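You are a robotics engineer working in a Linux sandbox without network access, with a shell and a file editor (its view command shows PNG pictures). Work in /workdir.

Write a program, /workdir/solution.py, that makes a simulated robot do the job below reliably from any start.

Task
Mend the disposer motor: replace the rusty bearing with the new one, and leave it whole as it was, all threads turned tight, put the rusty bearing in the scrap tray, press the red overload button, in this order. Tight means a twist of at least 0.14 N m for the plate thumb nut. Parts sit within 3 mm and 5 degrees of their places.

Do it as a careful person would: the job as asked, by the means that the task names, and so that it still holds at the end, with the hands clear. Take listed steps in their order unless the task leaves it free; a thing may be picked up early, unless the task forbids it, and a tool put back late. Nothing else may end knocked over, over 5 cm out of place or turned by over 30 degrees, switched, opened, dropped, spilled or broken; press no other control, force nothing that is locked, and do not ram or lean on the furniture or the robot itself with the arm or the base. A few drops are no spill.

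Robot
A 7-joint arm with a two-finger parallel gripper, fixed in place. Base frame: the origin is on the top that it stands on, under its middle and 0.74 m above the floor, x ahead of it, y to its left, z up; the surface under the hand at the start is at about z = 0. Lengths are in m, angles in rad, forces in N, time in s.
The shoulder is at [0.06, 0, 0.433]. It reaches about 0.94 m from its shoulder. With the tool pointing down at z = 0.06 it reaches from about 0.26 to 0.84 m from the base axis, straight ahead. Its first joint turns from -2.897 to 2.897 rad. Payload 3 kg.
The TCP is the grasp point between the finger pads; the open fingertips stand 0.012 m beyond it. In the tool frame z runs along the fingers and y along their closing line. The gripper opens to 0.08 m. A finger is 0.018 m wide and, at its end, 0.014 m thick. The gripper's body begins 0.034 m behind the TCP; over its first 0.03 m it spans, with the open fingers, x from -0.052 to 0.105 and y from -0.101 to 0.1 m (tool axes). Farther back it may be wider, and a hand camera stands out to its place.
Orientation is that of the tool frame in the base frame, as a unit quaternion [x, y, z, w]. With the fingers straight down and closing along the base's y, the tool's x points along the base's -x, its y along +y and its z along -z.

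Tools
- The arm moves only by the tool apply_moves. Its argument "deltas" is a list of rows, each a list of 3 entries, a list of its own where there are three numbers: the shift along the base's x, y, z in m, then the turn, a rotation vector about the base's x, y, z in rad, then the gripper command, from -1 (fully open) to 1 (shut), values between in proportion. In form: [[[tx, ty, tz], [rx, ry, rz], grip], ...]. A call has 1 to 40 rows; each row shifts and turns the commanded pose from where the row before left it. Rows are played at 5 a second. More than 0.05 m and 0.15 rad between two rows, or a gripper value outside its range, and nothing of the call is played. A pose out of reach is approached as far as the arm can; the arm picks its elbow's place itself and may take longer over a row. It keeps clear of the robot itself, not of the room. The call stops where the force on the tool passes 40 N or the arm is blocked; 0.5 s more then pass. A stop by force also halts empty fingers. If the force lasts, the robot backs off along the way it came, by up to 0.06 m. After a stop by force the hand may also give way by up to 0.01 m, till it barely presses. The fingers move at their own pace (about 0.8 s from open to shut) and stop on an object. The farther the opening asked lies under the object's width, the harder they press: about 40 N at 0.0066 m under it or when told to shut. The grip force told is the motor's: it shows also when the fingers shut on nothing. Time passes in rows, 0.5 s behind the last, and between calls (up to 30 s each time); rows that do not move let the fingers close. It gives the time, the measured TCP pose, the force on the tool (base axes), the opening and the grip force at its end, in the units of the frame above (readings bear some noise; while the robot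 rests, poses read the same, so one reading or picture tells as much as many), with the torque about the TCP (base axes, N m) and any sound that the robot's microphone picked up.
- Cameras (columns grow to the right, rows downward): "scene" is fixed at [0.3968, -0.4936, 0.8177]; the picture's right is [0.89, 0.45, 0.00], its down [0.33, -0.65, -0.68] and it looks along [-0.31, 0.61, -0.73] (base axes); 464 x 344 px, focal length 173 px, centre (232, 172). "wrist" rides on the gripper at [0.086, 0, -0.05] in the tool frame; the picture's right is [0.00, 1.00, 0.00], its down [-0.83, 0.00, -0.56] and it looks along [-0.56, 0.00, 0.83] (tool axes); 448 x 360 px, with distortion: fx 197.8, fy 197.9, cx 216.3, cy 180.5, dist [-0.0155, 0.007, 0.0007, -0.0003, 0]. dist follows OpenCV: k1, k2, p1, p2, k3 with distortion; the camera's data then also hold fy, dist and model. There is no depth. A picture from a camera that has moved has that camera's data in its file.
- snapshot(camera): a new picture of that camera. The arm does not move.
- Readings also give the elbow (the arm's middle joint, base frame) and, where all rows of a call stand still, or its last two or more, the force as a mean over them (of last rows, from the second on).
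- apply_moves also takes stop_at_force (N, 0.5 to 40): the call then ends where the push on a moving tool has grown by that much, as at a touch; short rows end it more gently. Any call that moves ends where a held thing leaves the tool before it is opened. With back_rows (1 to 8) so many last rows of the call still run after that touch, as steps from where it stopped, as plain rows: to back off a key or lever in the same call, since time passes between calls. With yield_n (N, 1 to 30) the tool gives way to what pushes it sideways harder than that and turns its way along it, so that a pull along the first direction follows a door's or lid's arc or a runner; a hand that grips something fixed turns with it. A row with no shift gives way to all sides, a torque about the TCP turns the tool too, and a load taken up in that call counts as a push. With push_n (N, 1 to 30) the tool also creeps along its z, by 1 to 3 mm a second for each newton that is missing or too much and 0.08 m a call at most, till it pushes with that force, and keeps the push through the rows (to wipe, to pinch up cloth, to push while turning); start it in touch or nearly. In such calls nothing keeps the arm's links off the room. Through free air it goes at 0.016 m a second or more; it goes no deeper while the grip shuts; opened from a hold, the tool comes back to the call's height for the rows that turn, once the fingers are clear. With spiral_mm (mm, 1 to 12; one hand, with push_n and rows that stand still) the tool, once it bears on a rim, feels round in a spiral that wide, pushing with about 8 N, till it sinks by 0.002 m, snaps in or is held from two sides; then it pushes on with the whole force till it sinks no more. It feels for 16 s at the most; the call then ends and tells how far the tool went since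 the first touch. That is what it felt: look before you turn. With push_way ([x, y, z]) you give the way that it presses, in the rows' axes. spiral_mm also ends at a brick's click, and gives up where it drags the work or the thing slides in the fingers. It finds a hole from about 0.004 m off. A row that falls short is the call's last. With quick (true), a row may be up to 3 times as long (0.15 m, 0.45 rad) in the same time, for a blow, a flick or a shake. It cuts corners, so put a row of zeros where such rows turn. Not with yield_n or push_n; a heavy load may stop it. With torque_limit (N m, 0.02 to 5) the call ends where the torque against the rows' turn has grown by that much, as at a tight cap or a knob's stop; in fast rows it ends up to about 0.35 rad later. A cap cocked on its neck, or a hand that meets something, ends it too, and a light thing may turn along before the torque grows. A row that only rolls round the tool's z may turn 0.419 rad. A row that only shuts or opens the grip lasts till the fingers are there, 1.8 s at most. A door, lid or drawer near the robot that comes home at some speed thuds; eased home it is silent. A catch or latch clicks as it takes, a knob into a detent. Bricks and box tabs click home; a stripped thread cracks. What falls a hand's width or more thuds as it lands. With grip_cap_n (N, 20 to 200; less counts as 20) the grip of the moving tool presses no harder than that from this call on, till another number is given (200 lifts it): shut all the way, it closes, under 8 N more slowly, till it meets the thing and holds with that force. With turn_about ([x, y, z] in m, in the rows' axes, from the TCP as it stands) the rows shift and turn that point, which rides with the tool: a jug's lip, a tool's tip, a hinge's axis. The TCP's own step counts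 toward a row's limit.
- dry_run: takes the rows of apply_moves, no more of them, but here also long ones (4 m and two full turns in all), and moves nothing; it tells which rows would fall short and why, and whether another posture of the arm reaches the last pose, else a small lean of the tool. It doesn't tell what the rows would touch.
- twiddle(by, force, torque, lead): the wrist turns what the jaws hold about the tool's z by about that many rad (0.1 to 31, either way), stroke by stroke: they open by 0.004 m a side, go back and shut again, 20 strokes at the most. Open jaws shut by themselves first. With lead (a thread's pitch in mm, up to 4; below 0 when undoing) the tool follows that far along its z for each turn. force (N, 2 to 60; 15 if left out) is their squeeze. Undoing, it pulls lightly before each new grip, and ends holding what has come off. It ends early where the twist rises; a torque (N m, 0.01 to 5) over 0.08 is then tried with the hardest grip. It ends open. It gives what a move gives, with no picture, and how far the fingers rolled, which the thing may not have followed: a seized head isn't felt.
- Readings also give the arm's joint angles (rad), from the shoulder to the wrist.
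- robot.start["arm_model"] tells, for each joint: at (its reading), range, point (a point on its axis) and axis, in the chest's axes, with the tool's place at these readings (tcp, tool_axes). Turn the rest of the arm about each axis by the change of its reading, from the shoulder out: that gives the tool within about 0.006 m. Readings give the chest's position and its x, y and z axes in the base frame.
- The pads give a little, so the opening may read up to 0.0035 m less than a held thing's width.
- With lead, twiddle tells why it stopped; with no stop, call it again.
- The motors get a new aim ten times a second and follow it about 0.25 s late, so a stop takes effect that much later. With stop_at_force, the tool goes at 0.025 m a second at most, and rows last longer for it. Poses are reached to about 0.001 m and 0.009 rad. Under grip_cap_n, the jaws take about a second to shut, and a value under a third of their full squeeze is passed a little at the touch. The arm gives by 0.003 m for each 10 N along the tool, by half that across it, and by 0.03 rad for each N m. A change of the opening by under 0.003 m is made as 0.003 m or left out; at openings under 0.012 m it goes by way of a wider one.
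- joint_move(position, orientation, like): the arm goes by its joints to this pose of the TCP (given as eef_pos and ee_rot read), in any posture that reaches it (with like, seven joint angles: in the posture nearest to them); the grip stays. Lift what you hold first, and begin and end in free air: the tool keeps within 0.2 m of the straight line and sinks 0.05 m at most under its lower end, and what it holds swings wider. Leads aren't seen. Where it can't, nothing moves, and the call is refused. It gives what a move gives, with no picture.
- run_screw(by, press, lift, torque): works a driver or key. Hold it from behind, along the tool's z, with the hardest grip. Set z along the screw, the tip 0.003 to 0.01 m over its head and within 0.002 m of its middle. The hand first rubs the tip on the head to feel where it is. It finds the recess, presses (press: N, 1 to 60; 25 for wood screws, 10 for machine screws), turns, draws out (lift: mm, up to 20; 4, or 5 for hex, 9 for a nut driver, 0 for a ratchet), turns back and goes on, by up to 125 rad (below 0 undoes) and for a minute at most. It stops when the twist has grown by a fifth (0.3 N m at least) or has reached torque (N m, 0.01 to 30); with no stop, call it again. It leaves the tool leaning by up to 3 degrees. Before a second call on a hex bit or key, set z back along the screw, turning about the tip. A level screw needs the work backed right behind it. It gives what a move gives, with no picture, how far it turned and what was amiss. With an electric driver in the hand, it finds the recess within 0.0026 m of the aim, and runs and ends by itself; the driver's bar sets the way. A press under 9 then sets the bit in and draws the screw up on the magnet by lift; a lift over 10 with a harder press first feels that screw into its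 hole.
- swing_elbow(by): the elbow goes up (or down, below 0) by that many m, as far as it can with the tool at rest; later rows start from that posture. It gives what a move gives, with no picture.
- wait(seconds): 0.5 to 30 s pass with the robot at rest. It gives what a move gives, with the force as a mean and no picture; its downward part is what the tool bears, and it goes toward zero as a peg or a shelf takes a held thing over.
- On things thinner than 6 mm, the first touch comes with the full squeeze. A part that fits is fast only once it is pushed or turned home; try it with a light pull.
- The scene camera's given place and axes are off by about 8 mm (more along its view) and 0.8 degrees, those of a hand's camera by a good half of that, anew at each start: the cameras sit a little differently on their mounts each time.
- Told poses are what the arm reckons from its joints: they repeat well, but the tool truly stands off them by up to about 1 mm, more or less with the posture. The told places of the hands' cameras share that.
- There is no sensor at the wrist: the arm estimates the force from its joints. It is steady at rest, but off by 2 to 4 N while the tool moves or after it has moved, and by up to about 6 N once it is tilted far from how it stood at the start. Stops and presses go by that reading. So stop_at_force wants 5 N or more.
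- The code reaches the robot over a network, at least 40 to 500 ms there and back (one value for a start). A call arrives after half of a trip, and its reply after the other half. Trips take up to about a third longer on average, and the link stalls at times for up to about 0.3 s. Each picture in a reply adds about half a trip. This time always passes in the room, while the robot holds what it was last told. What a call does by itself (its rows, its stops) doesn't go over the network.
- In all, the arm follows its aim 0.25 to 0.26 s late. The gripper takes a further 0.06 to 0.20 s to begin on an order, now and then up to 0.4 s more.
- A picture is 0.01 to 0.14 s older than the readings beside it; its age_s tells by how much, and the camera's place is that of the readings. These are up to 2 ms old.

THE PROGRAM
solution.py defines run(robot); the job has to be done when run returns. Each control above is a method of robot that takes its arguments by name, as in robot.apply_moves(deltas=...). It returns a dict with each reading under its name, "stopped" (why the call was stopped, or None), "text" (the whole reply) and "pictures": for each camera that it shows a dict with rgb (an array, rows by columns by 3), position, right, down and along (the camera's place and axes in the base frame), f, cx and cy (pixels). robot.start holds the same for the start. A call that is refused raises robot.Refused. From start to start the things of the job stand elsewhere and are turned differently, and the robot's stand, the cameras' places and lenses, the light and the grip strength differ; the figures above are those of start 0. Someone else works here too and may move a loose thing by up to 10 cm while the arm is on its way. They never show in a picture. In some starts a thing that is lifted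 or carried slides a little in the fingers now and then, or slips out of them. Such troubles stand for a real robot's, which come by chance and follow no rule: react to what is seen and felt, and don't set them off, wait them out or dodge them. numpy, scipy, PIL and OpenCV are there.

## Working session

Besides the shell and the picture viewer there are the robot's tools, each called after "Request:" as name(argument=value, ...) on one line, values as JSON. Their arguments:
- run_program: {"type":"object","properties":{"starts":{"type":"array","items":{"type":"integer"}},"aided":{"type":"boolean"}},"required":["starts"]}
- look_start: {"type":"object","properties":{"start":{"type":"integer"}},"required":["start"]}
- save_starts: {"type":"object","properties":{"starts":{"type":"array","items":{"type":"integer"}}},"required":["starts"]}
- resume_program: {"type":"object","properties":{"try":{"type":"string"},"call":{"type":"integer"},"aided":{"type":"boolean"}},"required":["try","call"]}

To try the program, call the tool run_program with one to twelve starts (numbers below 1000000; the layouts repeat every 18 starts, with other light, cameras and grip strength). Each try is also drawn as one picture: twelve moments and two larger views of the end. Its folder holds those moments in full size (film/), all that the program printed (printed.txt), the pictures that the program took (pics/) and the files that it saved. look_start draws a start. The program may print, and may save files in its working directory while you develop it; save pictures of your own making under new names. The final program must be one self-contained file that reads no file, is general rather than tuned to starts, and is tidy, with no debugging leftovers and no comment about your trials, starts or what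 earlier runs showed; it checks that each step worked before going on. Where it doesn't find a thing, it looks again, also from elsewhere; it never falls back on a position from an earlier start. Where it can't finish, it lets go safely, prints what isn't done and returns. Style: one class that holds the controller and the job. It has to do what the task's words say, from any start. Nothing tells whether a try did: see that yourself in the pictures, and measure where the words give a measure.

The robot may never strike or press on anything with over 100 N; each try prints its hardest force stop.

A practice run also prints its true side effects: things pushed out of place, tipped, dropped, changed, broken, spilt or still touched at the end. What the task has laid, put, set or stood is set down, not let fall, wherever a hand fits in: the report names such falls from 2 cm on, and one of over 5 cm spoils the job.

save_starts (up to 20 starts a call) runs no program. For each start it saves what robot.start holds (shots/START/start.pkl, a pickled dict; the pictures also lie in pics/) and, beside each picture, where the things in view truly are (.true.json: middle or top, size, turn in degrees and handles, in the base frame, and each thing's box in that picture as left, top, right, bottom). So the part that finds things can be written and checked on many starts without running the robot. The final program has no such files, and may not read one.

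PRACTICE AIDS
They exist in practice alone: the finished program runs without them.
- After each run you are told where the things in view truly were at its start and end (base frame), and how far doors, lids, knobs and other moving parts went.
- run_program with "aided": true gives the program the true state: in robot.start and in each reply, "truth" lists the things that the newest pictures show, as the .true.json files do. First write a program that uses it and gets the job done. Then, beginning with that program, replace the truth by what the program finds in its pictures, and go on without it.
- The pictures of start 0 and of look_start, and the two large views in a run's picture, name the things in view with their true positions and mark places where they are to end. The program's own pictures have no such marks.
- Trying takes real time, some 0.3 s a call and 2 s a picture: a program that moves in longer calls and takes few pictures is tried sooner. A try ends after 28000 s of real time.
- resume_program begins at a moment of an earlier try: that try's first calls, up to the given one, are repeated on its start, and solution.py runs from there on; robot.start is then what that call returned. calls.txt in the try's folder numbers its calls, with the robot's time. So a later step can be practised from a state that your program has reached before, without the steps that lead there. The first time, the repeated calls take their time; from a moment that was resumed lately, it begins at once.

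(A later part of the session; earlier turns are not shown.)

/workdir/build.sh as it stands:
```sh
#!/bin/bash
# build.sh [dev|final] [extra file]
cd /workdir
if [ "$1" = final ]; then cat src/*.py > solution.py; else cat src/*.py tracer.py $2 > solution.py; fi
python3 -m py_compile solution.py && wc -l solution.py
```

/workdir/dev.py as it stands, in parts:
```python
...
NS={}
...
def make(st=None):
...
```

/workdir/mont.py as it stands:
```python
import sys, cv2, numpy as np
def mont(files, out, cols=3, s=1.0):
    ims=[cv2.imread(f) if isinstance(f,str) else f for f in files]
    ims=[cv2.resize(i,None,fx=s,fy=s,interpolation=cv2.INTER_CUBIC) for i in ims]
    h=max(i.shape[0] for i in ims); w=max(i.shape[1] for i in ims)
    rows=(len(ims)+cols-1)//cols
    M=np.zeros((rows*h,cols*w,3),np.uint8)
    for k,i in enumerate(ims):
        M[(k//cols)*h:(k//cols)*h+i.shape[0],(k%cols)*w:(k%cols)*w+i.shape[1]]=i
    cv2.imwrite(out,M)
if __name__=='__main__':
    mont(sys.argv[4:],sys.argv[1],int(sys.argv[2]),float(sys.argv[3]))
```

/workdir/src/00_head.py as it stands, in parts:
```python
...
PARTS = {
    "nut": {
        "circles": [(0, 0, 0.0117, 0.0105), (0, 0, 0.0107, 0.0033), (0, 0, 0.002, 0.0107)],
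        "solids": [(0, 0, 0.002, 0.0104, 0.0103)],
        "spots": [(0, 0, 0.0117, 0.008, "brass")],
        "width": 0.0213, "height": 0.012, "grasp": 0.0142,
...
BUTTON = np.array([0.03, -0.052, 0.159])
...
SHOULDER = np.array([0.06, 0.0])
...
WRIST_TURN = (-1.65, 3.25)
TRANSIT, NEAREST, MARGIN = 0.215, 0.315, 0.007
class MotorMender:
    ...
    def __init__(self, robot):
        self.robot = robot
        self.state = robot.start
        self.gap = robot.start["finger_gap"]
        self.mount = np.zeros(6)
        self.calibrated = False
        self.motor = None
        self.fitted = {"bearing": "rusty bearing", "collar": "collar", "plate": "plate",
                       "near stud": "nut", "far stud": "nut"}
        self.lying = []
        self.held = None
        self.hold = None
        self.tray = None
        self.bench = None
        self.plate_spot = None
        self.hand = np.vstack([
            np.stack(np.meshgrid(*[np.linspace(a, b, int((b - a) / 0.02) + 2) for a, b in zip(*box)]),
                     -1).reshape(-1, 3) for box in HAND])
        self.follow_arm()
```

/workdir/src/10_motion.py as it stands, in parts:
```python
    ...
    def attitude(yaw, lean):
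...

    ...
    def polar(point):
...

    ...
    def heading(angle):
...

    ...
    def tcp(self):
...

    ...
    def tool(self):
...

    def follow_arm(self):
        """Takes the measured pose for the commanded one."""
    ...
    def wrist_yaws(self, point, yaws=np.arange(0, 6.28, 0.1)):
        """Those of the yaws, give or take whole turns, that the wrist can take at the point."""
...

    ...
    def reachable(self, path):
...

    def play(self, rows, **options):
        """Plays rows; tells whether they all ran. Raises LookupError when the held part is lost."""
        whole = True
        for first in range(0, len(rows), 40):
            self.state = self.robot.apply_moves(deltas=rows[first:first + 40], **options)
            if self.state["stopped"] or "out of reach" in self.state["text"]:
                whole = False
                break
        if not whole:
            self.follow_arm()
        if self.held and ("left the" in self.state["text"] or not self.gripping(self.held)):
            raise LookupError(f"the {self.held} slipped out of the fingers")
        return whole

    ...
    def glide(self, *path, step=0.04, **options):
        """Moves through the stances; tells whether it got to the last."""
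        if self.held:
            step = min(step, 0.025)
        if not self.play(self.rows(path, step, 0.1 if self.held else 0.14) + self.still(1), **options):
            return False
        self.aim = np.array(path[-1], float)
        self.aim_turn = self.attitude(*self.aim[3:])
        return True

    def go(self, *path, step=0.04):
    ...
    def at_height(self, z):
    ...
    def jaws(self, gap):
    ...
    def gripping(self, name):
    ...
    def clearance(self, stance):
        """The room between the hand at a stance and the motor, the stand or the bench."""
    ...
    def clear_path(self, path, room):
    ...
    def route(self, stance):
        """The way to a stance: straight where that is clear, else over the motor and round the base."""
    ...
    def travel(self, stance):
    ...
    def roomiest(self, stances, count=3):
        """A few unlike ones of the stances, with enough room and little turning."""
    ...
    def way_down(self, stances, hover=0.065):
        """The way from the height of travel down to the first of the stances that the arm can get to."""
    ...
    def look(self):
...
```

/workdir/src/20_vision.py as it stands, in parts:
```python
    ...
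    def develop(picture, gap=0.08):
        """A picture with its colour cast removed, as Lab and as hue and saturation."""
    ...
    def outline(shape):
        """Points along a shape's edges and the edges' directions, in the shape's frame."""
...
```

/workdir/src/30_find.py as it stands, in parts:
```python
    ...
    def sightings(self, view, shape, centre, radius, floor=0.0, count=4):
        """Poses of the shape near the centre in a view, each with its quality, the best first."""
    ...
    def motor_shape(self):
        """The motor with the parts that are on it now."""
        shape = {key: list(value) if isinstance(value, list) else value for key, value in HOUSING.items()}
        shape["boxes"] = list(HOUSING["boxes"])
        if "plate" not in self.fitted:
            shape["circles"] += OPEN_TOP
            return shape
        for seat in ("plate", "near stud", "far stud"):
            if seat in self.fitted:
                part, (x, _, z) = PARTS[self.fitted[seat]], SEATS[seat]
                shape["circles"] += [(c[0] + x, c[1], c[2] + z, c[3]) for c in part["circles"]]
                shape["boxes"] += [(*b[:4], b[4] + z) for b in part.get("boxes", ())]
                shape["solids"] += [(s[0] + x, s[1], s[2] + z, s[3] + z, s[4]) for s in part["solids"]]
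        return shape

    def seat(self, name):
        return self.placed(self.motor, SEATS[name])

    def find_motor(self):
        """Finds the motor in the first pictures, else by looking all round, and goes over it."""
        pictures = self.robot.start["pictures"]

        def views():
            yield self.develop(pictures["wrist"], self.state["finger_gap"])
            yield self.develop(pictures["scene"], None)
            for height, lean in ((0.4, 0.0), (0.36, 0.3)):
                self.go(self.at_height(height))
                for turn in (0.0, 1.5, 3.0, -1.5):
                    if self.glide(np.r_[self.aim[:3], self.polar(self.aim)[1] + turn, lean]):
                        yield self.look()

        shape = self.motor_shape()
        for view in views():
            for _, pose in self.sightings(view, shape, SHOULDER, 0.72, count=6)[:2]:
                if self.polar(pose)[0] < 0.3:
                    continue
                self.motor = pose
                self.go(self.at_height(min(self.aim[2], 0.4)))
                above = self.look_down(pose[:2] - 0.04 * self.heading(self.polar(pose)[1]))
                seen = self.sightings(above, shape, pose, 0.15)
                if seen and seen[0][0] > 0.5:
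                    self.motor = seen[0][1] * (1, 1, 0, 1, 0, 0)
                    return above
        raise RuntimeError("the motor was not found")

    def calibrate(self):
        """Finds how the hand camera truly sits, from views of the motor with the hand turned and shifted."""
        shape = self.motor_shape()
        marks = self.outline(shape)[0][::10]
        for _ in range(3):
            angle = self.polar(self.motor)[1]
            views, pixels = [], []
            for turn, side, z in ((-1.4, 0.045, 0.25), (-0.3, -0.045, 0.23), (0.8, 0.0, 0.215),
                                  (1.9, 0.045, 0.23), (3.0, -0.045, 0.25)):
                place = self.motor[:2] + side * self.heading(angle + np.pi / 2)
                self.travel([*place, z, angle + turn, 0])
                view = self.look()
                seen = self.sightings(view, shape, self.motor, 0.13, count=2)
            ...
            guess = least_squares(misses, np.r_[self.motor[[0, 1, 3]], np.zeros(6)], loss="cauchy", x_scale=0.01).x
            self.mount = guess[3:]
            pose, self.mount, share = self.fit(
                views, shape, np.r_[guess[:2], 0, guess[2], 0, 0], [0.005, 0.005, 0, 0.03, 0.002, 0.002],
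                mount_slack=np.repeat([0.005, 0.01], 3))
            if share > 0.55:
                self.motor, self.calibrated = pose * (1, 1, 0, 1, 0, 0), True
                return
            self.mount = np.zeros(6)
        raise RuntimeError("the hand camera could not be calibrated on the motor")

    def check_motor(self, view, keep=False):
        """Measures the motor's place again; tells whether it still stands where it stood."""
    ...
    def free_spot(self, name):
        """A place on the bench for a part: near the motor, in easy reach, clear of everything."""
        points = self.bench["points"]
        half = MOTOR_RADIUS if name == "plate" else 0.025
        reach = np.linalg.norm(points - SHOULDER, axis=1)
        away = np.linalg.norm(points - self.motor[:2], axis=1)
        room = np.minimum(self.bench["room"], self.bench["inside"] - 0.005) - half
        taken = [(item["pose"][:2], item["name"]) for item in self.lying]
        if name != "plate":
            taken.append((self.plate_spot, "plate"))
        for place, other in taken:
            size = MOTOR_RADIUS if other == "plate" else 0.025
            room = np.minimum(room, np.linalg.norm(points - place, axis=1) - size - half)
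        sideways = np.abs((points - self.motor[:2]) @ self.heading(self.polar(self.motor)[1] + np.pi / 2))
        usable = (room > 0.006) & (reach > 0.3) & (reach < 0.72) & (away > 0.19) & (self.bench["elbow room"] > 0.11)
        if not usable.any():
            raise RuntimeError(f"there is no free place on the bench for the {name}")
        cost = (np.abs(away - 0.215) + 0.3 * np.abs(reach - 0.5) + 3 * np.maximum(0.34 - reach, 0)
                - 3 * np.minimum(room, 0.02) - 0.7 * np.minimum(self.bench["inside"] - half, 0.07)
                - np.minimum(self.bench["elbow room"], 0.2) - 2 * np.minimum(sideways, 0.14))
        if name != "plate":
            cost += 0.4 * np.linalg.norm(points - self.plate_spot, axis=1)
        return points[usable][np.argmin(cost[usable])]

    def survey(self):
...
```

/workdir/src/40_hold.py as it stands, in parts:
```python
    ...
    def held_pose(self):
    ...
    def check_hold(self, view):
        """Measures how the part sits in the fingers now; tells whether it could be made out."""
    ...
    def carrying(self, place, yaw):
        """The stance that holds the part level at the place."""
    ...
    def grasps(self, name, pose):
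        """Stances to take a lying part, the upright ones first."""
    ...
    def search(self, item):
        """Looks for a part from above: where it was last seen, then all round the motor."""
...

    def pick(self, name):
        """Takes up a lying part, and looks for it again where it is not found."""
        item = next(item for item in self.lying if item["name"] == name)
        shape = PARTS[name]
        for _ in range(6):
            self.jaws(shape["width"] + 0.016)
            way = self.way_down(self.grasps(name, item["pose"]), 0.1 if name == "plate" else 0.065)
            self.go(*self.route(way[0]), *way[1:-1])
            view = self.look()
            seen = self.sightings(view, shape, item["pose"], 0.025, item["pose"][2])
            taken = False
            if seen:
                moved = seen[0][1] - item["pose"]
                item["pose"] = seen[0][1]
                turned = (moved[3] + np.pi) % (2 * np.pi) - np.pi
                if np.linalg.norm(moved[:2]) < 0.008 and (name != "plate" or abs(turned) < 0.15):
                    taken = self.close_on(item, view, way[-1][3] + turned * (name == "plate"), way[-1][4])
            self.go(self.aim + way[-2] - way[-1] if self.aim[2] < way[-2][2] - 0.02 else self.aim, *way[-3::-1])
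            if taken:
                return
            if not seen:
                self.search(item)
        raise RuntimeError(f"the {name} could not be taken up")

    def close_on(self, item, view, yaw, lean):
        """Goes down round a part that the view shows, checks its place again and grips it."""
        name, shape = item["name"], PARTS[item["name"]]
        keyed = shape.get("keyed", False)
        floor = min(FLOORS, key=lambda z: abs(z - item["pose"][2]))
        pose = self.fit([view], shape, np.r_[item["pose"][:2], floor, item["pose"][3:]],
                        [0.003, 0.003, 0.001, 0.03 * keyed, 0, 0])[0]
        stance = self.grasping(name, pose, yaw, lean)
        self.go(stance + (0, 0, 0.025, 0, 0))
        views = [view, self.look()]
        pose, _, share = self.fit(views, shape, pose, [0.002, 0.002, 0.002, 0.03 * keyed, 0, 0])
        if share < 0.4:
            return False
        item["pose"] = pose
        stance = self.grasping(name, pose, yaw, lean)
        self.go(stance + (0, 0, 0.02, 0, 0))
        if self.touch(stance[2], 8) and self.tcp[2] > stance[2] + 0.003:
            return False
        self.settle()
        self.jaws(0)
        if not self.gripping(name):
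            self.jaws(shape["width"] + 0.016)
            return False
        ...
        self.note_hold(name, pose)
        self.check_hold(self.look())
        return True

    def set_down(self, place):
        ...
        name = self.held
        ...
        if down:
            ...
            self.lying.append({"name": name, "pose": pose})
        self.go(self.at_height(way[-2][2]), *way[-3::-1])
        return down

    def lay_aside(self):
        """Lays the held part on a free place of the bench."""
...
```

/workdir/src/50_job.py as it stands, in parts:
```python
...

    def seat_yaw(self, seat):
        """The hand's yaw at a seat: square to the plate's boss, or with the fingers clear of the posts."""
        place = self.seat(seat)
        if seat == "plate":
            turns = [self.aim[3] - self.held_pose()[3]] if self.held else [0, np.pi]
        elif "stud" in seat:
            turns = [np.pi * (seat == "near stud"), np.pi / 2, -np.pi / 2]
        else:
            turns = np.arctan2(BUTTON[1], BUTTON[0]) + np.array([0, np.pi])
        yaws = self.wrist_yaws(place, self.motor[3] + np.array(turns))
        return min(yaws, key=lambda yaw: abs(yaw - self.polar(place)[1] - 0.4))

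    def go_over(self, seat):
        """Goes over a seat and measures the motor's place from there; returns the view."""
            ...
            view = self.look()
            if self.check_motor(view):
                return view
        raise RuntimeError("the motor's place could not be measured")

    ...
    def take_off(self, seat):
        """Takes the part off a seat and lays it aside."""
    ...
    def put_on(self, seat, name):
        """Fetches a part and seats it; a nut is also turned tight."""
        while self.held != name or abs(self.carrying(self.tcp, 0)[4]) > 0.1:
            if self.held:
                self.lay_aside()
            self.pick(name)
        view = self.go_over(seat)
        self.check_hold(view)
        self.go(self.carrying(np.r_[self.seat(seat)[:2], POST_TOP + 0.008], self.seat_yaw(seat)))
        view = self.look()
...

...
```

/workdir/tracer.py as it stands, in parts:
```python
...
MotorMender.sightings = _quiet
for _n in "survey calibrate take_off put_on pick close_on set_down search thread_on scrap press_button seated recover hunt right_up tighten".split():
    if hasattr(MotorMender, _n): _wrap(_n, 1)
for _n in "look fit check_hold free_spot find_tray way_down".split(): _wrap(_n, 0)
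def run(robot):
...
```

```bash
cd /workdir && cut -c1-260 runs/011_start3/log.txt | grep -v ' snap' | sed -e 's/apply //' -e "s/'stop_at_force'/saf/" | head -330 | cut -c1-200 | awk 'NR<=20 || /fit|check_hold|^ *>|!!|twidd|saf|spiral|sight/' | head -150
```

```text
> survey
 sightings view-1 ((0.8798,[0.4733 0.2193 0.0098 -0.0693 0.0000 0.0000]))
 #1 t=2 n=4  p=[0.5296 -0.0368 0.3998] f=[0.2, -0.5, -0.7] tz=0.13 gap=0.08
 #2 t=4 n=8  p=[0.4780 0.2216 0.3696] f=[1.0, -2.4, -0.5] tz=0.03 gap=0.08
 sightings view3 ((0.8284,[0.4810 0.2202 0.0129 -0.0618 0.0000 0.0000]))
 #4 t=7 n=5  p=[0.6096 0.2870 0.3697] f=[-1.2, -1.8, 0.6] tz=0.28 gap=0.08
 #6 t=10 n=10  p=[0.3075 0.1294 0.3700] f=[2.3, -5.0, -0.1] tz=-0.11 gap=0.08
 > calibrate
  #8 t=13 n=12  p=[0.4599 0.2593 0.2500] f=[1.8, -1.1, -1.4] tz=0.23 gap=0.08
  sightings view9 ((0.4877,[0.4755 0.2265 0.0107 -0.0093 0.0000 0.0000]))
  fit (view9) d= [-1.0, 0.9, 0.3, -31.7, 5.2, 5.1] 0.56
  #10 t=16 n=9  p=[0.4953 0.1868 0.2298] f=[-1.1, -0.1, -1.1] tz=0.11 gap=0.08
  sightings view11 ((0.6867,[0.4741 0.2204 0.0112 -0.0689 0.0000 0.0000]))
  fit (view11) d= [-0.2, -1.0, -0.1, 0.4, -6.8, 1.3] 0.74
  #12 t=19 n=9  p=[0.4734 0.2184 0.2151] f=[-0.5, 0.5, -2.3] tz=0.04 gap=0.08
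  sightings view13 ()
  #14 t=22 n=9  p=[0.4528 0.2588 0.2304] f=[0.1, -1.1, -0.7] tz=0.00 gap=0.08
  sightings view15 ()
  #16 t=25 n=9  p=[0.4949 0.1789 0.2503] f=[0.2, 0.1, -0.9] tz=0.02 gap=0.08
  sightings view17 ()
  sightings view19 ((0.7706,[0.4754 0.2265 0.0108 -0.0633 0.0000 0.0000]))
  fit (view19) d= [-1.1, 0.1, 0.1, -4.0, -0.3, 7.2] 0.82
  sightings view21 ((0.6994,[0.4742 0.2203 0.0110 -0.0696 0.0000 0.0000]))
  fit (view21) d= [-0.3, -1.1, -0.1, 0.9, -7.3, 1.7] 0.75
  sightings view23 ()
  sightings view25 ((0.4729,[0.4831 0.2186 0.0088 -0.0635 0.0000 0.0000]))
  fit (view25) d= [-0.2, -1.5, 0.4, -2.9, -7.5, 4.6] 0.47
  sightings view27 ((0.8473,[0.4861 0.2252 0.0112 -0.0682 0.0000 0.0000]))
  fit (view27) d= [0.2, 0.9, 0.1, 0.8, 6.5, -1.2] 0.87
  fit (view19,view21,view25,view27) d= [0.4, -0.2, 0.0, -7.0, 0.0, 0.3] 0.80
 sightings view3 ((0.9761,[0.2190 0.1430 0.0046 0.0000 0.0000 0.0000]))
 sightings view5 ((0.9843,[0.2198 0.1424 0.0045 0.0000 0.0000 0.0000]))
 sightings view7 ((1,[0.2184 0.1432 0.0048 0.0000 0.0000 0.0000]))
> take_off near stud
 fit (view30) d= [0.3, 0.2, -0.2, -1.5, 0.0, 0.0] 0.79
 #35 t=59 n=6 {saf: 8} p=[0.4114 0.2266 0.1676] f=[-0.7, -1.2, 0.2] tz=0.14 gap=0.0376
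 #36 twidd t=122 n=0 {'by': -31, 'force': 15, 'lead': -1.0} p=[0.4107 0.2264 0.1699] f=[1.4, -0.8, -1.9] tz=0.01 gap=0.0344 mean force: [1.4, -0.82, -1.96] fingers rolled: -15.708 strokes: 6
 #37 twidd t=194 n=0 {'by': -31, 'force': 15, 'lead': -1.0} p=[0.4109 0.2260 0.1740] f=[-1.2, -1.5, 0.3] tz=-0.02 gap=0.0342 mean force: [-1.19, -1.58, 0.41] fingers rolled: -15.708 strokes: 6
 #38 twidd t=238 n=0 {'by': -31, 'force': 15, 'lead': -1.0} p=[0.4100 0.2255 0.1800] f=[0.8, -1.8, 0.5] tz=-0.08 gap=0.0205 fingers rolled: -9.425 strokes: 4 stopped: it has come off its thread and is
 #40 t=241 n=4 {saf: 20} p=[0.4105 0.2255 0.1902] f=[0.7, -1.1, 0.7] tz=-0.17 gap=0.0203
 > set_down [0.6561 0.1021 0.0000]
  fit (view45) d= [-0.7, -0.2, -0.1, 0.0, 0.2, 0.9] 0.82
  < check_hold True [ 0.7  0.1 14.2] [0.001 0.004]
  #47 t=258 n=10 {saf: 7} p=[0.6564 0.1014 0.0149] f=[0.7, 0.7, 0.9] tz=0.07 gap=0.0203 stopped in row 9: the force on the tool changed by as much as was asked; the commanded pose now lies on the row'
> take_off far stud
 fit (view52) d= [-0.4, -0.5, -0.1, 3.4, 0.0, 0.0] 0.76
 #57 t=272 n=6 {saf: 8} p=[0.5489 0.2176 0.1678] f=[0.6, -1.5, -1.3] tz=0.07 gap=0.0372
 #58 twidd t=335 n=0 {'by': -31, 'force': 15, 'lead': -1.0} p=[0.5485 0.2177 0.1705] f=[-0.1, -1.6, 0.1] tz=0.03 gap=0.0344 mean force: [-0.18, -1.59, 0.07] fingers rolled: -15.533 strokes: 6
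 #59 twidd t=407 n=0 {'by': -31, 'force': 15, 'lead': -1.0} p=[0.5482 0.2178 0.1735] f=[0.2, -0.8, -1.7] tz=-0.07 gap=0.0336 mean force: [0.26, -0.84, -1.61] fingers rolled: -15.708 strokes: 6
 #60 twidd t=451 n=0 {'by': -31, 'force': 15, 'lead': -1.0} p=[0.5481 0.2174 0.1796] f=[-0.2, -1.9, -0.5] tz=0.00 gap=0.0205 fingers rolled: -9.425 strokes: 4 stopped: it has come off its thread and i
 #62 t=454 n=4 {saf: 20} p=[0.5479 0.2173 0.1902] f=[0.4, -1.4, -1.5] tz=-0.02 gap=0.0203
 > set_down [0.4321 0.0141 0.0000]
  fit (view67) d= [-0.4, -0.1, -0.0, 0.0, 1.0, -0.2] 0.68
  < check_hold True [ 0.3 -0.2 14.1] [0.    0.019]
  #69 t=470 n=10 {saf: 7} p=[0.4340 0.0122 0.0144] f=[0.2, -1.6, -0.7] tz=0.06 gap=0.0203 stopped in row 9: the force on the tool changed by as much as was asked; the commanded pose now lies on the ro
> take_off plate
 fit (view74) d= [0.1, 0.1, -0.0, -2.0, 0.0, 0.0] 0.76
 #79 t=484 n=7 {saf: 8} p=[0.4799 0.2226 0.1677] f=[1.6, -1.6, -1.1] tz=0.20 gap=0.0602
 #82 t=489 n=6 {saf: 20} p=[0.4800 0.2219 0.1898] f=[-0.3, -0.6, -3.7] tz=0.05 gap=0.0435
 > set_down [0.5601 0.0221 0.0000]
  fit (view86) d= [0.4, -0.1, 0.2, -1.1, -1.2, -0.1] 0.64
  < check_hold True [-0.4  0.  17.5] [-0.     0.001]
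  #88 t=499 n=10 {saf: 7} p=[0.5597 0.0228 0.0177] f=[-1.0, -0.8, -2.6] tz=-0.03 gap=0.0435 stopped in row 9: the force on the tool changed by as much as was asked; the commanded pose now lies on the 
> take_off collar
 fit (view93) d= [0.1, 0.3, -0.1, -0.8, 0.0, 0.0] 0.93
 #98 t=515 n=11 {saf: 8} p=[0.4805 0.2220 0.1511] f=[-1.8, 0.7, 0.1] tz=0.12 gap=0.0416
 #100 t=519 n=9 {saf: 20} p=[0.4801 0.2217 0.1898] f=[-0.5, -1.4, -2.6] tz=-0.12 gap=0.0251
 > set_down [0.6881 0.0381 0.0000]
  fit (view104) d= [0.4, 0.3, 0.1, 0.0, 0.7, -1.1] 0.75
  < check_hold True [-0.7  0.2 14. ] [-0.    -0.006]
  #106 t=530 n=10 {saf: 7} p=[0.6882 0.0378 0.0138] f=[0.0, -0.5, -1.2] tz=-0.01 gap=0.0251 stopped in row 9: the force on the tool changed by as much as was asked; the commanded pose now lies on the 
> take_off bearing
 fit (view111) d= [0.0, 0.2, -0.2, -0.7, 0.0, 0.0] 0.90
 #114 t=545 n=14 {saf: 8} p=[0.4801 0.2227 0.1398] f=[-1.3, -1.2, -0.2] tz=0.09 gap=0.0511
 #117 t=551 n=12 {saf: 20} p=[0.4807 0.2221 0.1904] f=[1.0, -1.4, -1.0] tz=-0.03 gap=0.034
 > set_down [0.4641 -0.0419 0.0000]
  fit (view121) d= [0.1, 0.1, -0.1, 0.0, 0.1, 1.0] 0.74
  < check_hold True [ 0.1 -0.4 13.8] [-0.003  0.008]
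  #123 t=562 n=10 {saf: 7} p=[0.4642 -0.0410 0.0138] f=[-0.1, 0.1, -0.7] tz=0.03 gap=0.034 stopped in row 9: the force on the tool changed by as much as was asked; the commanded pose now lies on the r
> put_on bearing new bearing
 > pick new bearing
  sightings view141 ((0.9584,[0.2191 0.1438 0.0041 0.0000 0.0000 0.0000]))
  > close_on {name:new bearing,pose:[0.2191 0.1438 0.0041 0.0000 0.0000 0.0000]} view141 2.8 0
   fit (view141) d= [-0.0, 0.0, 0.1, 0.0, 0.0, 0.0] 0.95
   fit (view141,view143) d= [0.1, -0.0, 0.3, 0.0, 0.0, 0.0] 0.89
   #145 t=581 n=7 {saf: 8} p=[0.2189 0.1432 0.0180] f=[-0.1, -1.5, 0.7] tz=0.01 gap=0.0511
   fit (view148) d= [-0.0, 0.3, 0.0, 0.0, -1.0, 0.2] 0.81
   < check_hold True [-0.1 -0.4 13.6] [0.    0.001]
 fit (view151) d= [0.1, -0.4, -0.3, 0.6, 0.0, 0.0] 0.87
 fit (view151) d= [0.4, -0.2, -0.1, 0.0, -2.0, -1.1] 0.88
 < check_hold True [ 0.2 -0.7 13.7] [-0.002  0.001]
 fit (view153) d= [-0.4, 0.0, 0.1, 0.2, 0.0, 0.0] 0.77
 fit (view153) d= [-0.8, 0.4, 0.2, 0.0, 3.5, 0.8] 0.92
 < check_hold True [-0.5 -0.2 13.4] [0.001 0.002]
 > thread_on bearing
  #158 t=600 n=14 {saf: 10} p=[0.4801 0.2215 0.1398] f=[-0.7, -1.7, -0.3] tz=0.10 gap=0.0336 stopped in row 14: the force on the tool changed by as much as was asked; the commanded pose now lies on th
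 > seated bearing new bearing
  fit (view162) d= [0.4, 0.2, -0.0, -1.5, 0.0, 0.0] 0.91
  fit (view162) d= [0.3, 0.2, -0.0, 0.0, 0.0, 0.0] 0.77
> put_on collar collar
 > pick collar
  sightings view166 ((0.8648,[0.6888 0.0377 -0.0006 0.0000 0.0000 0.0000]))
  > close_on {name:collar,pose:[0.6888 0.0377 -0.0006 0.0000 0.0000 0.0000]} view166 0.5 0
   fit (view166) d= [-0.1, -0.1, -0.3, 0.0, 0.0, 0.0] 0.86
   fit (view166,view168) d= [-0.1, 0.1, 0.2, 0.0, 0.0, 0.0] 0.79
   #170 t=614 n=6 {saf: 8} p=[0.6893 0.0370 0.0137] f=[0.1, -0.9, 0.9] tz=0.10 gap=0.0416
   fit (view174) d= [0.5, 0.3, 0.1, 0.0, 0.6, -1.5] 0.74
   < check_hold True [-0.8 -0.  14.8] [-0.001  0.004]
 fit (view177) d= [-0.2, -0.0, -0.1, 0.7, 0.0, 0.0] 0.88
 fit (view177) d= [0.7, -0.4, 0.0, 0.0, 1.7, 0.7] 0.73
 < check_hold True [-0.1 -0.4 14.7] [0.001 0.004]
 fit (view179) d= [-0.2, 0.1, -0.1, 0.1, 0.0, 0.0] 0.85
 fit (view179) d= [-0.1, 0.3, 0.1, 0.0, 1.0, 1.0] 0.82
 < check_hold True [-0.4 -0.5 14.6] [0.002 0.003]
 > thread_on collar
  #184 t=635 n=11 {saf: 10} p=[0.4799 0.2215 0.1513] f=[-0.6, -0.2, 0.8] tz=0.02 gap=0.0251 stopped in row 11: the force on the tool changed by as much as was asked; the commanded pose now lies on the
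 > seated collar collar
  fit (view188) d= [0.1, -0.1, -0.1, -0.6, 0.0, 0.0] 0.92
  fit (view188) d= [0.2, 0.2, -0.5, 0.0, 0.0, 0.0] 0.70
> put_on plate plate
 > pick plate
  sightings view192 ((0.8639,[0.5604 0.0224 -0.0003 0.4069 0.0000 0.0000]))
  > close_on {name:plate,pose:[0.5604 0.0224 -0.0003 0.4069 0.0000 0.0000]} view192 0.4069 0
   fit (view192) d= [-0.0, -0.0, -0.3, 0.0, 0.0, 0.0] 0.86
   fit (view192,view194) d= [-0.0, 0.1, 0.1, -0.6, 0.0, 0.0] 0.79
   #196 t=651 n=7 {saf: 8} p=[0.5609 0.0224 0.0177] f=[-1.4, -0.6, 0.2] tz=0.03 gap=0.061
   fit (view201) d= [-0.3, 0.1, 0.2, 0.6, -0.3, -0.0] 0.60
   < check_hold True [ 0.5  0.  17.5] [ 0.005 -0.003]
 fit (view204) d= [0.0, -0.3, -0.1, 0.0, 0.0, 0.0] 0.14
 sightings view204 ()
 sightings view206 ()
 sightings view208 ()
 !! put_on RuntimeError('the motor is not where it stood and was not found again')
    yield f"fit the {name}", lambda seat=seat, name=name: self.put_on(seat, name)
```

```bash
cd /workdir && tail -32 runs/011_start2/log.txt | cut -c1-330; tail -22 runs/011_start10/log.txt | cut -c1-330
```

```text
  File "solution.py", line 1084, in mend
    step()
    ~~~~^^
  File "solution.py", line 1075, in <lambda>
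    yield f"take off the {self.fitted[seat]}", lambda seat=seat: self.take_off(seat)
                                                                 ~~~~~~~~~~~~~^^^^^^
  File "solution.py", line 1128, in g
    try: r = f(self, *a, **k)
             ~^^^^^^^^^^^^^^^
  File "solution.py", line 1001, in take_off
    self.lay_aside()
    ~~~~~~~~~~~~~~^^
  File "solution.py", line 926, in lay_aside
    if self.set_down(np.r_[spot, 0.0]):
       ~~~~~~~~~~~~~^^^^^^^^^^^^^^^^^^
  File "solution.py", line 1128, in g
    try: r = f(self, *a, **k)
             ~^^^^^^^^^^^^^^^
  File "solution.py", line 908, in set_down
    self.go(*self.route(way[0]), *way[1:-1])
    ~~~~~~~^^^^^^^^^^^^^^^^^^^^^^^^^^^^^^^^^
  File "solution.py", line 198, in go
    if not self.glide(*path, step=step):
           ~~~~~~~~~~^^^^^^^^^^^^^^^^^^
  File "solution.py", line 191, in glide
    if not self.play(self.rows(path, step, 0.1 if self.held else 0.14) + self.still(1), **options):
           ~~~~~~~~~^^^^^^^^^^^^^^^^^^^^^^^^^^^^^^^^^^^^^^^^^^^^^^^^^^^^^^^^^^^^^^^^^^^^^^^^^^^^^^
  File "solution.py", line 181, in play
    raise LookupError(f"the {self.held} slipped out of the fingers")
LookupError: the nut slipped out of the fingers

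mount [0.0003 -0.0000 -0.0154 -0.0008 0.0019 -0.0051]
  File "solution.py", line 1128, in g
    try: r = f(self, *a, **k)
             ~^^^^^^^^^^^^^^^
  File "solution.py", line 1001, in take_off
    self.lay_aside()
    ~~~~~~~~~~~~~~^^
  File "solution.py", line 926, in lay_aside
    if self.set_down(np.r_[spot, 0.0]):
       ~~~~~~~~~~~~~^^^^^^^^^^^^^^^^^^
  File "solution.py", line 1128, in g
    try: r = f(self, *a, **k)
             ~^^^^^^^^^^^^^^^
  File "solution.py", line 907, in set_down
    way = self.way_down(self.roomiest([self.carrying(place, yaw) for yaw in self.wrist_yaws(place)]), 0.04)
  File "solution.py", line 1128, in g
    try: r = f(self, *a, **k)
             ~^^^^^^^^^^^^^^^
  File "solution.py", line 292, in way_down
    raise RuntimeError("the hand finds no way down to the place")
RuntimeError: the hand finds no way down to the place

mount [0.0012 -0.0027 -0.0036 -0.0006 0.0055 0.0109]
```

```bash
cd /workdir && cat > lg.sh <<'EOF'
#!/bin/bash
# lg.sh run [n last lines] [width]
awk '/Traceback/{exit} {print}' /workdir/runs/$1/log.txt | sed -e 's/apply //' -e "s/'stop_at_force'/saf/" -e 's/the force on the tool changed by as much as was asked.*/TOUCH/' -e "s/ 0.0000 0.0000/ 0 0/g" -e "s/('disposer motor'/(mot/; s/('otor end plate'/(pl/; s/('late thumb nut'/(nut/g; s/('verload button'[^)]*)//; s/('jam scrap'[^)]*)//" | tail -${2:-40} | cut -c1-${3:-220}
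EOF
chmod +x lg.sh; ./lg.sh 011_start2 12 700; echo; ./lg.sh 011_start10 9 300; grep -n "calibrate" -A42 runs/011_start2/log.txt | grep -v '#' | cut -c1-150 | head -30
```

```text
 #47 twidd t=225 n=0 {'by': -31, 'force': 15, 'lead': -1.0} p=[0.2320 0.4376 0.1723] f=[-0.9, 0.6, -0.3] tz=-0.11 gap=0.0344 mean force: [-0.88, 0.63, -0.29] fingers rolled: -15.708 strokes: 6
 #48 twidd t=269 n=0 {'by': -31, 'force': 15, 'lead': -1.0} p=[0.2316 0.4378 0.1786] f=[0.5, -2.0, -2.2] tz=-0.28 gap=0.0213 fingers rolled: -9.425 strokes: 4 stopped: it has come off its thread and is still held
 #49 t=271 n=4  p=[0.2316 0.4378 0.1785] f=[0.5, -2.1, -2.2] tz=-0.28 gap=0.021 mean force: [0.49, -2.01, -2.27]
 #50 t=272 n=4 {saf: 20} p=[0.2320 0.4375 0.1903] f=[-0.5, -1.2, -0.3] tz=-0.14 gap=0.021
 #51 t=273 n=2  p=[0.2319 0.4379 0.2147] f=[-0.8, -1.5, 0.7] tz=-0.16 gap=0.021
 < free_spot [0.4405 0.3663]
 > set_down [0.4405 0.3663 0.0000]
  #52 dry every row is in reach
  < way_down ([0.4403 0.3664 0.2150 1.5000 -0.0000],[0.4403 0.3664 0.2150 1.5000 -0.0000],[0.4403 0.3664 0.0541 1.5000 -0.0000],[0.4403 0.3664 0.0141 1.5000 -0.0000])
  #53 t=282 n=40  p=[0.4186 0.3752 0.2157] f=[-1.1, 1.9, 0.4] tz=-0.15 gap=0.0058 heard: thud stopped in row 35: the held thing left the tool; the commanded pose is now the measured one
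  !! set_down LookupError('the nut slipped out of the fingers')
 !! take_off LookupError('the nut slipped out of the fingers')

 #45 twidd t=425 n=0 {'by': -31, 'force': 15, 'lead': -1.0} p=[0.4665 0.1429 0.1791] f=[-0.1, 1.7, 0.0] tz=-0.08 gap=0.0213 fingers rolled: -9.425 strokes: 4 stopped: it has come off its thread and is still held
 #46 t=426 n=4  p=[0.4665 0.1430 0.1790] f=[-0.1, 1.8, -0.1] tz=-0.08 gap=0.021 mean force: [-0.05, 1.7, -0.02]
 #47 t=428 n=4 {saf: 20} p=[0.4668 0.1423 0.1893] f=[-1.4, 1.3, -0.8] tz=-0.05 gap=0.021
 #48 t=429 n=2  p=[0.4667 0.1427 0.2144] f=[-0.5, 0.8, 0.7] tz=0.06 gap=0.021
 < free_spot [0.5750 0.0779]
 > set_down [0.5750 0.0779 0.0000]
  !! way_down RuntimeError('the hand finds no way down to the place')
  !! set_down RuntimeError('the hand finds no way down to the place')
 !! take_off RuntimeError('the hand finds no way down to the place')
11: > calibrate
14-  sightings view9 ()
17-  sightings view11 ((0.4425,[0.2785 0.5010 -0.0127 0.9306 0.0000 0.0000]))
18-  fit (view11) d= [0.1, -0.3, 0.1, 18.0, -1.2, -0.5] 0.70
21-  sightings view13 ()
24-  sightings view15 ((0.7702,[0.2637 0.4956 -0.0125 0.9509 0.0000 0.0000]))
25-  fit (view15) d= [0.7, -0.5, -0.1, -0.0, -3.8, -4.3] 0.78
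28-  sightings view17 ((0.7757,[0.2676 0.4878 -0.0129 0.9498 0.0000 0.0000]))
29-  fit (view17) d= [0.4, -0.5, -0.0, 0.0, -3.2, -2.5] 0.78
32-  sightings view19 ()
35-  sightings view21 ()
38-  sightings view23 ()
41-  sightings view25 ()
44-  sightings view27 ((0.7981,[0.2674 0.4875 -0.0128 0.9494 0.0000 0.0000]),(0.3683,[0.2675 0.4875 -0.0130 1.0633 0.0000 0.0000]))
45-  fit (view27) d= [0.5, -0.3, 0.0, 0.2, -2.1, -3.3] 0.80
48-  sightings view29 ((0.7308,[0.2805 0.4916 -0.0127 0.9492 0.0000 0.0000]))
49-  fit (view29) d= [-0.7, 0.7, 0.2, 0.7, 4.0, 3.3] 0.74
52-  sightings view31 ((0.3799,[0.2785 0.5010 -0.0127 0.9085 0.0000 0.0000]))
53-  fit (view31) d= [-0.0, -0.2, 0.1, 40.3, -1.2, -0.0] 0.67
```

View /workdir/runs/011_start2/film.png

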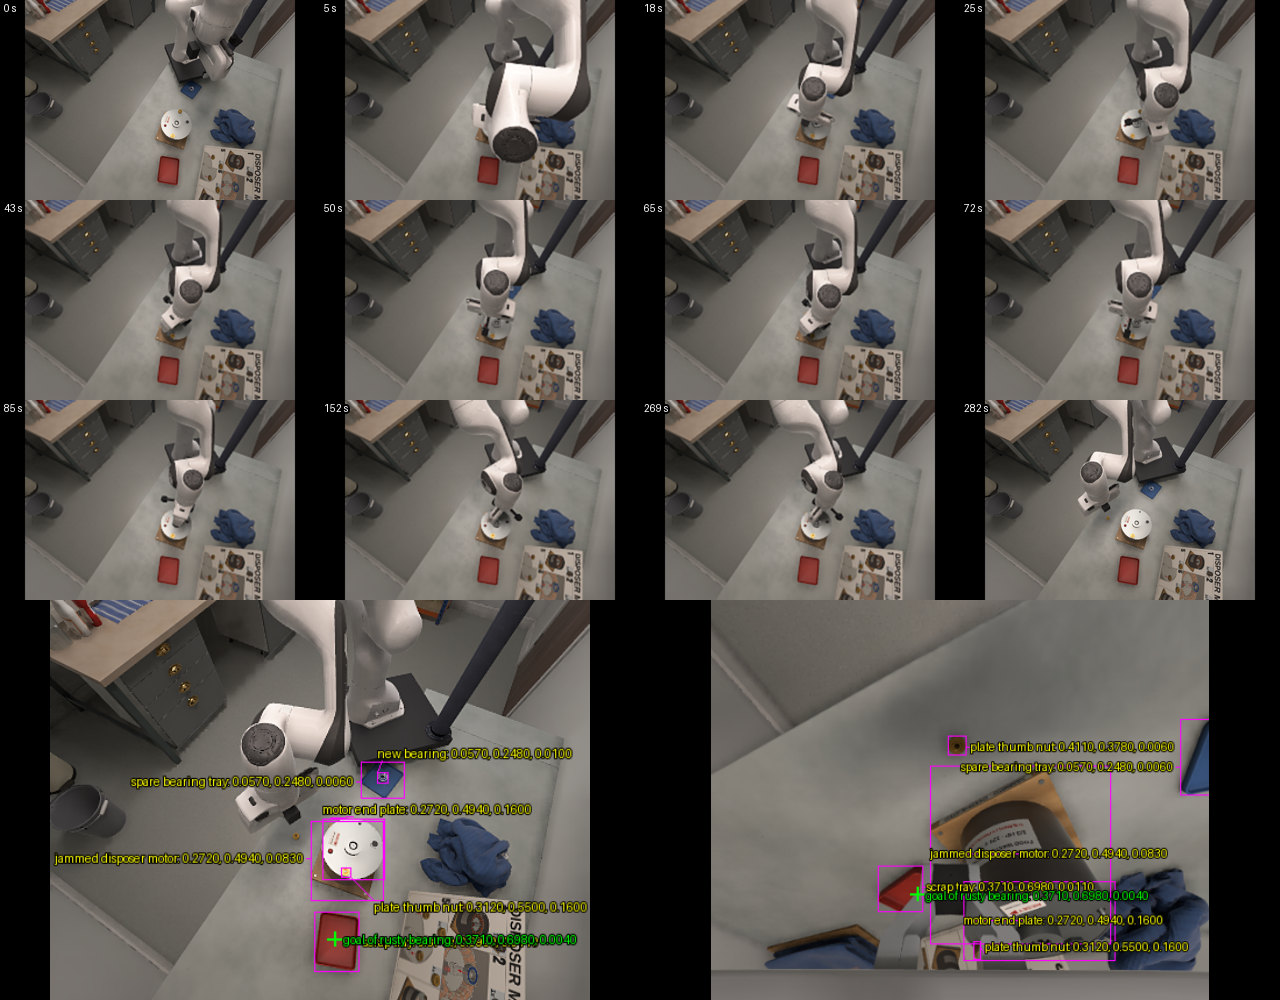

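```bash
cd /workdir && python3 - <<'EOF'
def sub(f,*pairs):
    s=open(f).read()
    for a,b in pairs:
        assert s.count(a)==1,(f,a,s.count(a))
        s=s.replace(a,b)
    open(f,'w').write(s)
open('ed.py','w').write('''def sub(f,*pairs):
    s=open(f).read()
    for a,b in pairs:
        assert s.count(a)==1,(f,a,s.count(a))
        s=s.replace(a,b)
    open(f,'w').write(s)
def method(f,name,new):
    """replace a whole method (up to the next def/decorator/section line at class level)"""
    import re
    s=open(f).read()
    m=re.search(r'(    @\\w+\\n)?    def %s\\('%name,s); assert m,(f,name)
    n=re.search(r'\\n(    def |    @|    # ---|def )',s[m.end():])
    end=m.end()+n.start()+1 if n else len(s)
    s=s[:m.start()]+(new.strip('\\n')+'\\n\\n' if new.strip() else '')+('\\n' if n and n.group(1)=='def ' else '')+s[end:]
    open(f,'w').write(s)
''')
from ed import *
sub('src/00_head.py',("        self.hold = None\n","        self.hold = None\n        self.way_up = []\n"))
sub('src/30_find.py',("""        if not usable.any():
            raise RuntimeError(f"there is no free place on the bench for the {name}")
""",""),
("""        return points[usable][np.argmin(cost[usable])]
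""","""        for spot in points[usable][np.argsort(cost[usable])]:
            yaws = self.wrist_yaws(spot, np.arange(0, 6.28, 0.4))
            if max(self.clearance(np.r_[spot, PARTS[name]["grasp"], yaw, 0]) for yaw in yaws) > 0.02:
                return spot
        raise RuntimeError(f"there is no free place on the bench for the {name}")
"""),
("""                    self.motor = seen[0][1] * (1, 1, 0, 1, 0, 0)
                    return above""","""                    self.motor = seen[0][1] * (1, 1, 0, 1, 0, 0)
                    self.mount[2] += seen[0][1][2]
                    return above"""),
("""        marks = self.outline(shape)[0][::10]
""","""        marks, rough_mount = self.outline(shape)[0][::10], self.mount
"""),
("""            self.mount = np.zeros(6)
""","""            self.mount = rough_mount
"""),
)
method('src/10_motion.py','way_down','''
    def go_down(self, stances, hover):
        """Goes to just short of the first of the stances that the arm can get to; returns that stance."""
        for stance in stances:
            radius, angle = self.polar(stance)
            near = stance - np.r_[self.attitude(*stance[3:]).apply([0, 0, hover]), 0, 0]
            detours = ((0.16, 0), (0.12, 0), (0.12, -0.5), (0.12, 0.5)) * int(radius < NEAREST)
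            for height, swing in ((TRANSIT, 0), *detours):
                entry = SHOULDER + max(self.polar(near)[0], NEAREST) * self.heading(angle + swing)
                way = [np.r_[entry, max(TRANSIT, near[2]), near[3:]],
                       np.r_[near[:2], max(height, near[2]), near[3:]], near]
                if self.clear_path([*way, stance], MARGIN) and self.reachable([*self.route(way[0]), *way, stance]):
                    self.travel(way[0])
                    self.way_up = way[::-1]
                    self.go(*way[1:])
                    return stance
        raise RuntimeError("the hand finds no way down to the place")

    def rise(self):
        """Goes up to the height of travel, by the way that the hand came down if there is one."""
        way = [stance for stance in self.way_up if stance[2] > self.aim[2] + 0.01]
        if way:
            self.go(self.aim + (0, 0, 0.015, 0, 0), *way)
        elif self.aim[2] < TRANSIT - 0.003:
            self.go(self.at_height(TRANSIT))
        self.way_up = []
''')
method('src/40_hold.py','pick','''
    def pick(self, name):
        """Takes up a lying part, and looks for it again where it is not found."""
        item = next(item for item in self.lying if item["name"] == name)
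        shape = PARTS[name]
        for _ in range(5):
            self.jaws(shape["width"] + 0.016)
            stance = self.go_down(self.grasps(name, item["pose"]), 0.1 if name == "plate" else 0.065)
            view = self.look()
            seen = self.sightings(view, shape, item["pose"], 0.025, item["pose"][2])
            if seen:
                moved = seen[0][1] - item["pose"]
                item["pose"] = seen[0][1]
                turned = ((moved[3] + np.pi) % (2 * np.pi) - np.pi) * (name == "plate")
                if np.linalg.norm(moved[:2]) < 0.008 and abs(turned) < 0.15:
                    self.close_on(item, view, stance[3] + turned, stance[4])
            self.rise()
            if self.held:
                return
            if not seen:
                self.search(item)
        raise RuntimeError(f"the {name} could not be taken up")
''')
sub('src/40_hold.py',("""        if share < 0.4:
            return False
""","""        if share < 0.4:
            return
"""),("""stance[2] + 0.003:
            return False
""","""stance[2] + 0.003:
            return
"""),("""0.016)
            return False
""","""0.016)
            return
"""),("""        self.check_hold(self.look())
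        return True
""","""        self.check_hold(self.look())
"""),
("""        way = self.way_down(self.roomiest([self.carrying(place, yaw) for yaw in self.wrist_yaws(place)]), 0.04)
        self.go(*self.route(way[0]), *way[1:-1])
        self.check_hold(self.look())
        stance = self.carrying(place, way[-1][3])
""","""        stance = self.go_down(self.roomiest([self.carrying(place, yaw) for yaw in self.wrist_yaws(place)]), 0.04)
        self.check_hold(self.look())
        stance = self.carrying(place, stance[3])
"""),
("""        self.go(self.at_height(way[-2][2]), *way[-3::-1])
""","""        self.rise()
"""))
method('src/50_job.py','seat_yaw','''
    def seat_yaw(self, seat):
        """The hand's yaw at a seat: square to the plate's boss, or with the fingers clear of the posts."""
        if seat == "plate":
            turns = np.array([self.aim[3] - self.held_pose()[3]] if self.held else [0, np.pi])
        elif "stud" in seat:
            turns = np.array([np.pi * (seat == "near stud"), np.pi / 2, -np.pi / 2])
        else:
            turns = np.arctan2(BUTTON[1], BUTTON[0]) + np.array([0, np.pi])
        easy = self.polar(self.seat(seat))[1] + np.mean(WRIST_TURN)
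        return easy + min((self.motor[3] + turns - easy + np.pi) % (2 * np.pi) - np.pi, key=abs)
''')
sub('src/50_job.py',("            if self.check_motor(view):",'            if self.held == "plate" or self.check_motor(view):'),
("""        while self.held != name or abs(self.carrying(self.tcp, 0)[4]) > 0.1:
            if self.held:
                self.lay_aside()
            self.pick(name)
        view = self.go_over(seat)
        self.check_hold(view)
""","""        if seat in self.fitted:
            self.take_off(seat)
        if self.held:
            self.lay_aside()
        if name == "plate":
            self.go_over(seat)
        self.pick(name)
        if abs(self.carrying(self.tcp, 0)[4]) > 0.1:
            self.lay_aside()
            self.pick(name)
        self.check_hold(self.go_over(seat))
"""),
("""        self.check_motor(view)
        self.check_hold(view)
""","""        if name != "plate" and not self.check_motor(view):
            raise RuntimeError("the motor has moved")
        self.check_hold(view)
"""))
method('src/50_job.py','mend','''
    def recover(self):
        """Brings the hand up, and finds a part that has slipped out of it."""
        if self.held and not self.gripping(self.held):
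            self.lying.append({"name": self.held, "pose": np.r_[self.tcp[:2], 0, 0, 0, 0], "lost": True})
            self.jaws(0.04)
        self.rise()
        for item in self.lying:
            if item.get("lost"):
                self.search(item)
                del item["lost"]

    def attempt(self, step):
        """Does a step, starting it over after a mishap; returns the last trouble if it never works."""
        trouble = None
        for _ in range(5):
            try:
                self.recover()
                step()
                return None
            except (RuntimeError, self.robot.Refused) as error:
                trouble = error
        return trouble

    def withdraw(self):
        """Lays down whatever is still held and takes the hand away."""
        if self.held:
            self.lay_aside()
        self.jaws(0.08)
        self.go(self.at_height(0.33))

    def mend(self):
        steps = list(self.steps())
        for done, (_, step) in enumerate(steps):
            trouble = self.attempt(step)
            if trouble:
                print(f"Stopped because {trouble}. Not done:", "; ".join(label for label, _ in steps[done:]))
                break
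        else:
            print("The motor is mended, the rusty bearing is scrapped and the button is pressed.")
        self.lying = [item for item in self.lying if not item.get("lost")]
        self.attempt(self.withdraw)
''')
sub('src/10_motion.py',("Raises LookupError when the held part is lost.","Raises when the held part is lost."),
('''if self.held and ("left the" in self.state["text"] or not self.gripping(self.held)):
            raise LookupError''','''if self.held and not self.gripping(self.held):
            raise RuntimeError'''))
sub('tracer.py',("find_tray way_down","find_tray go_down"),("seated recover hunt","seated hunt"))
EOF
cat > t4.py <<'EOF'
from dev import *
import json,sys
def load(run,n):
    j=json.load(open(f'runs/{run}/pics/{n:03d}_wrist.json')); j['rgb']=cv2.imread(f'runs/{run}/pics/{n:03d}_wrist.png')[:,:,::-1].copy(); return j
if __name__=='__main__':
    print(open('runs/011_start2/pics/003_wrist.json').read())
EOF
ls runs/011_start2/pics | head -20; python3 t4.py; head -5 runs/011_start2/calls.txt
```

```text
000_scene.json
000_scene.png
000_wrist.json
000_wrist.png
004_wrist.json
004_wrist.png
006_wrist.json
006_wrist.png
009_wrist.json
009_wrist.png
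011_wrist.json
011_wrist.png
014_wrist.json
014_wrist.png
016_wrist.json
016_wrist.png
019_wrist.json
019_wrist.png
021_wrist.json
021_wrist.png
1 2.3 s apply_moves
2 5.3 s apply_moves
3 5.7 s snapshot
4 7.9 s apply_moves
5 8.2 s snapshotTraceback (most recent call last):
  File "/workdir/t4.py", line 6, in <module>
    print(open('runs/011_start2/pics/003_wrist.json').read())
          ~~~~^^^^^^^^^^^^^^^^^^^^^^^^^^^^^^^^^^^^^^^
FileNotFoundError: [Errno 2] No such file or directory: 'runs/011_start2/pics/003_wrist.json'
```

```bash
cd /workdir && cat runs/011_start2/pics/004_wrist.json | tr -d ' \n'; cat > t4.py <<'EOF'
from dev import *
import json,sys
def looks(run):
    L=pickle.load(open(f'/workdir/runs/{run}/looks.pkl','rb')); F=sorted(glob.glob(f'/workdir/runs/{run}/pics/*_wrist.png'))
    F=F[len(F)-len(L):]
    return {l['n']:dict(l,file=f) for l,f in zip(L,F)}
def restore(l,M=None):
    M=M or make(); M.state=l['state']; M.follow_arm(); M.mount=l['mount'].copy(); M.motor=l['motor']; M.held=l['held']; M.hold=l['hold']; M.fitted=dict(l['fitted']); M.lying=l['lying']; M.calibrated=True
    j=json.load(open(l['file'][:-3]+'json')); j['rgb']=cv2.imread(l['file'])[:,:,::-1].copy()
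    v=M.develop(j,l['state']['finger_gap']); v['tool']=M.tool.as_matrix()
    return M,v,j['rgb']
if __name__=='__main__':
  for run in ('011_start2','011_start3','011_start10','011_start17'):
    L=looks(run); ns=[n for n in L if not L[n]['mount'].any()]
    M,v,_=restore(L[ns[0]]); M.calibrated=False; sh=M.motor_shape()
    p=M.sightings(v,sh,M.motor,.15)[0][1]; o=[]
    for n in ns[3:8]:
        M,v,_=restore(L[n]); M.calibrated=False; M.mount[2]+=p[2]
        s=M.sightings(v,sh,M.motor,.13,count=2); o.append((round(s[0][0],2),round(s[0][1][2]*1000,1),round(s[0][1][3],3)) if s else None)
    print(run,p.round(4),o)
EOF
python3 t4.py
```

```text
{"position":[0.2643,0.4562,0.4547],"right":[-0.9126,0.409,0.0038],"down":[0.4089,0.9122,0.0282],"along":[0.008,0.0273,-0.9996],"f":197.8,"cx":216.3,"cy":180.5,"fy":197.9,"dist":[-0.0155,0.007,0.0007,-0.0003,0],"model":"radial","age_s":0.031}011_start2 [ 0.2734  0.4939 -0.0155  0.9501  0.      0.    ] [(0.75, np.float64(0.2), np.float64(0.949)), (0.7, np.float64(0.2), np.float64(0.949)), (0.65, np.float64(0.3), np.float64(0.949)), (0.77, np.float64(0.4), np.float64(0.951)), (0.77, np.float64(-0.0), np.float64(0.95))]
011_start3 [ 0.481   0.2202  0.0129 -0.0618  0.      0.    ] [(0.76, np.float64(0.1), np.float64(-0.062)), (0.68, np.float64(0.5), np.float64(-0.069)), (0.66, np.float64(0.6), np.float64(-0.066)), None, (0.81, np.float64(0.4), np.float64(-0.068))]
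011_start10 [ 0.4022  0.1482 -0.0033 -0.0925  0.      0.    ] [(0.76, np.float64(1.4), np.float64(-0.091)), (0.58, np.float64(0.7), np.float64(-0.095)), (0.61, np.float64(1.1), np.float64(-0.095)), (0.76, np.float64(0.7), np.float64(-0.096)), (0.76, np.float64(1.6), np.float64(-0.098))]
011_start17 [ 0.521   0.1559 -0.002  -0.5359  0.      0.    ] [(0.81, np.float64(1.4), np.float64(-0.535)), (0.64, np.float64(1.3), np.float64(-0.539)), (0.68, np.float64(1.6), np.float64(-0.536)), (0.79, np.float64(1.6), np.float64(-0.538)), (0.76, np.float64(1.7), np.float64(-0.539))]
```

```bash
cd /workdir && ./build.sh dev
```

```text
1209 solution.py
```

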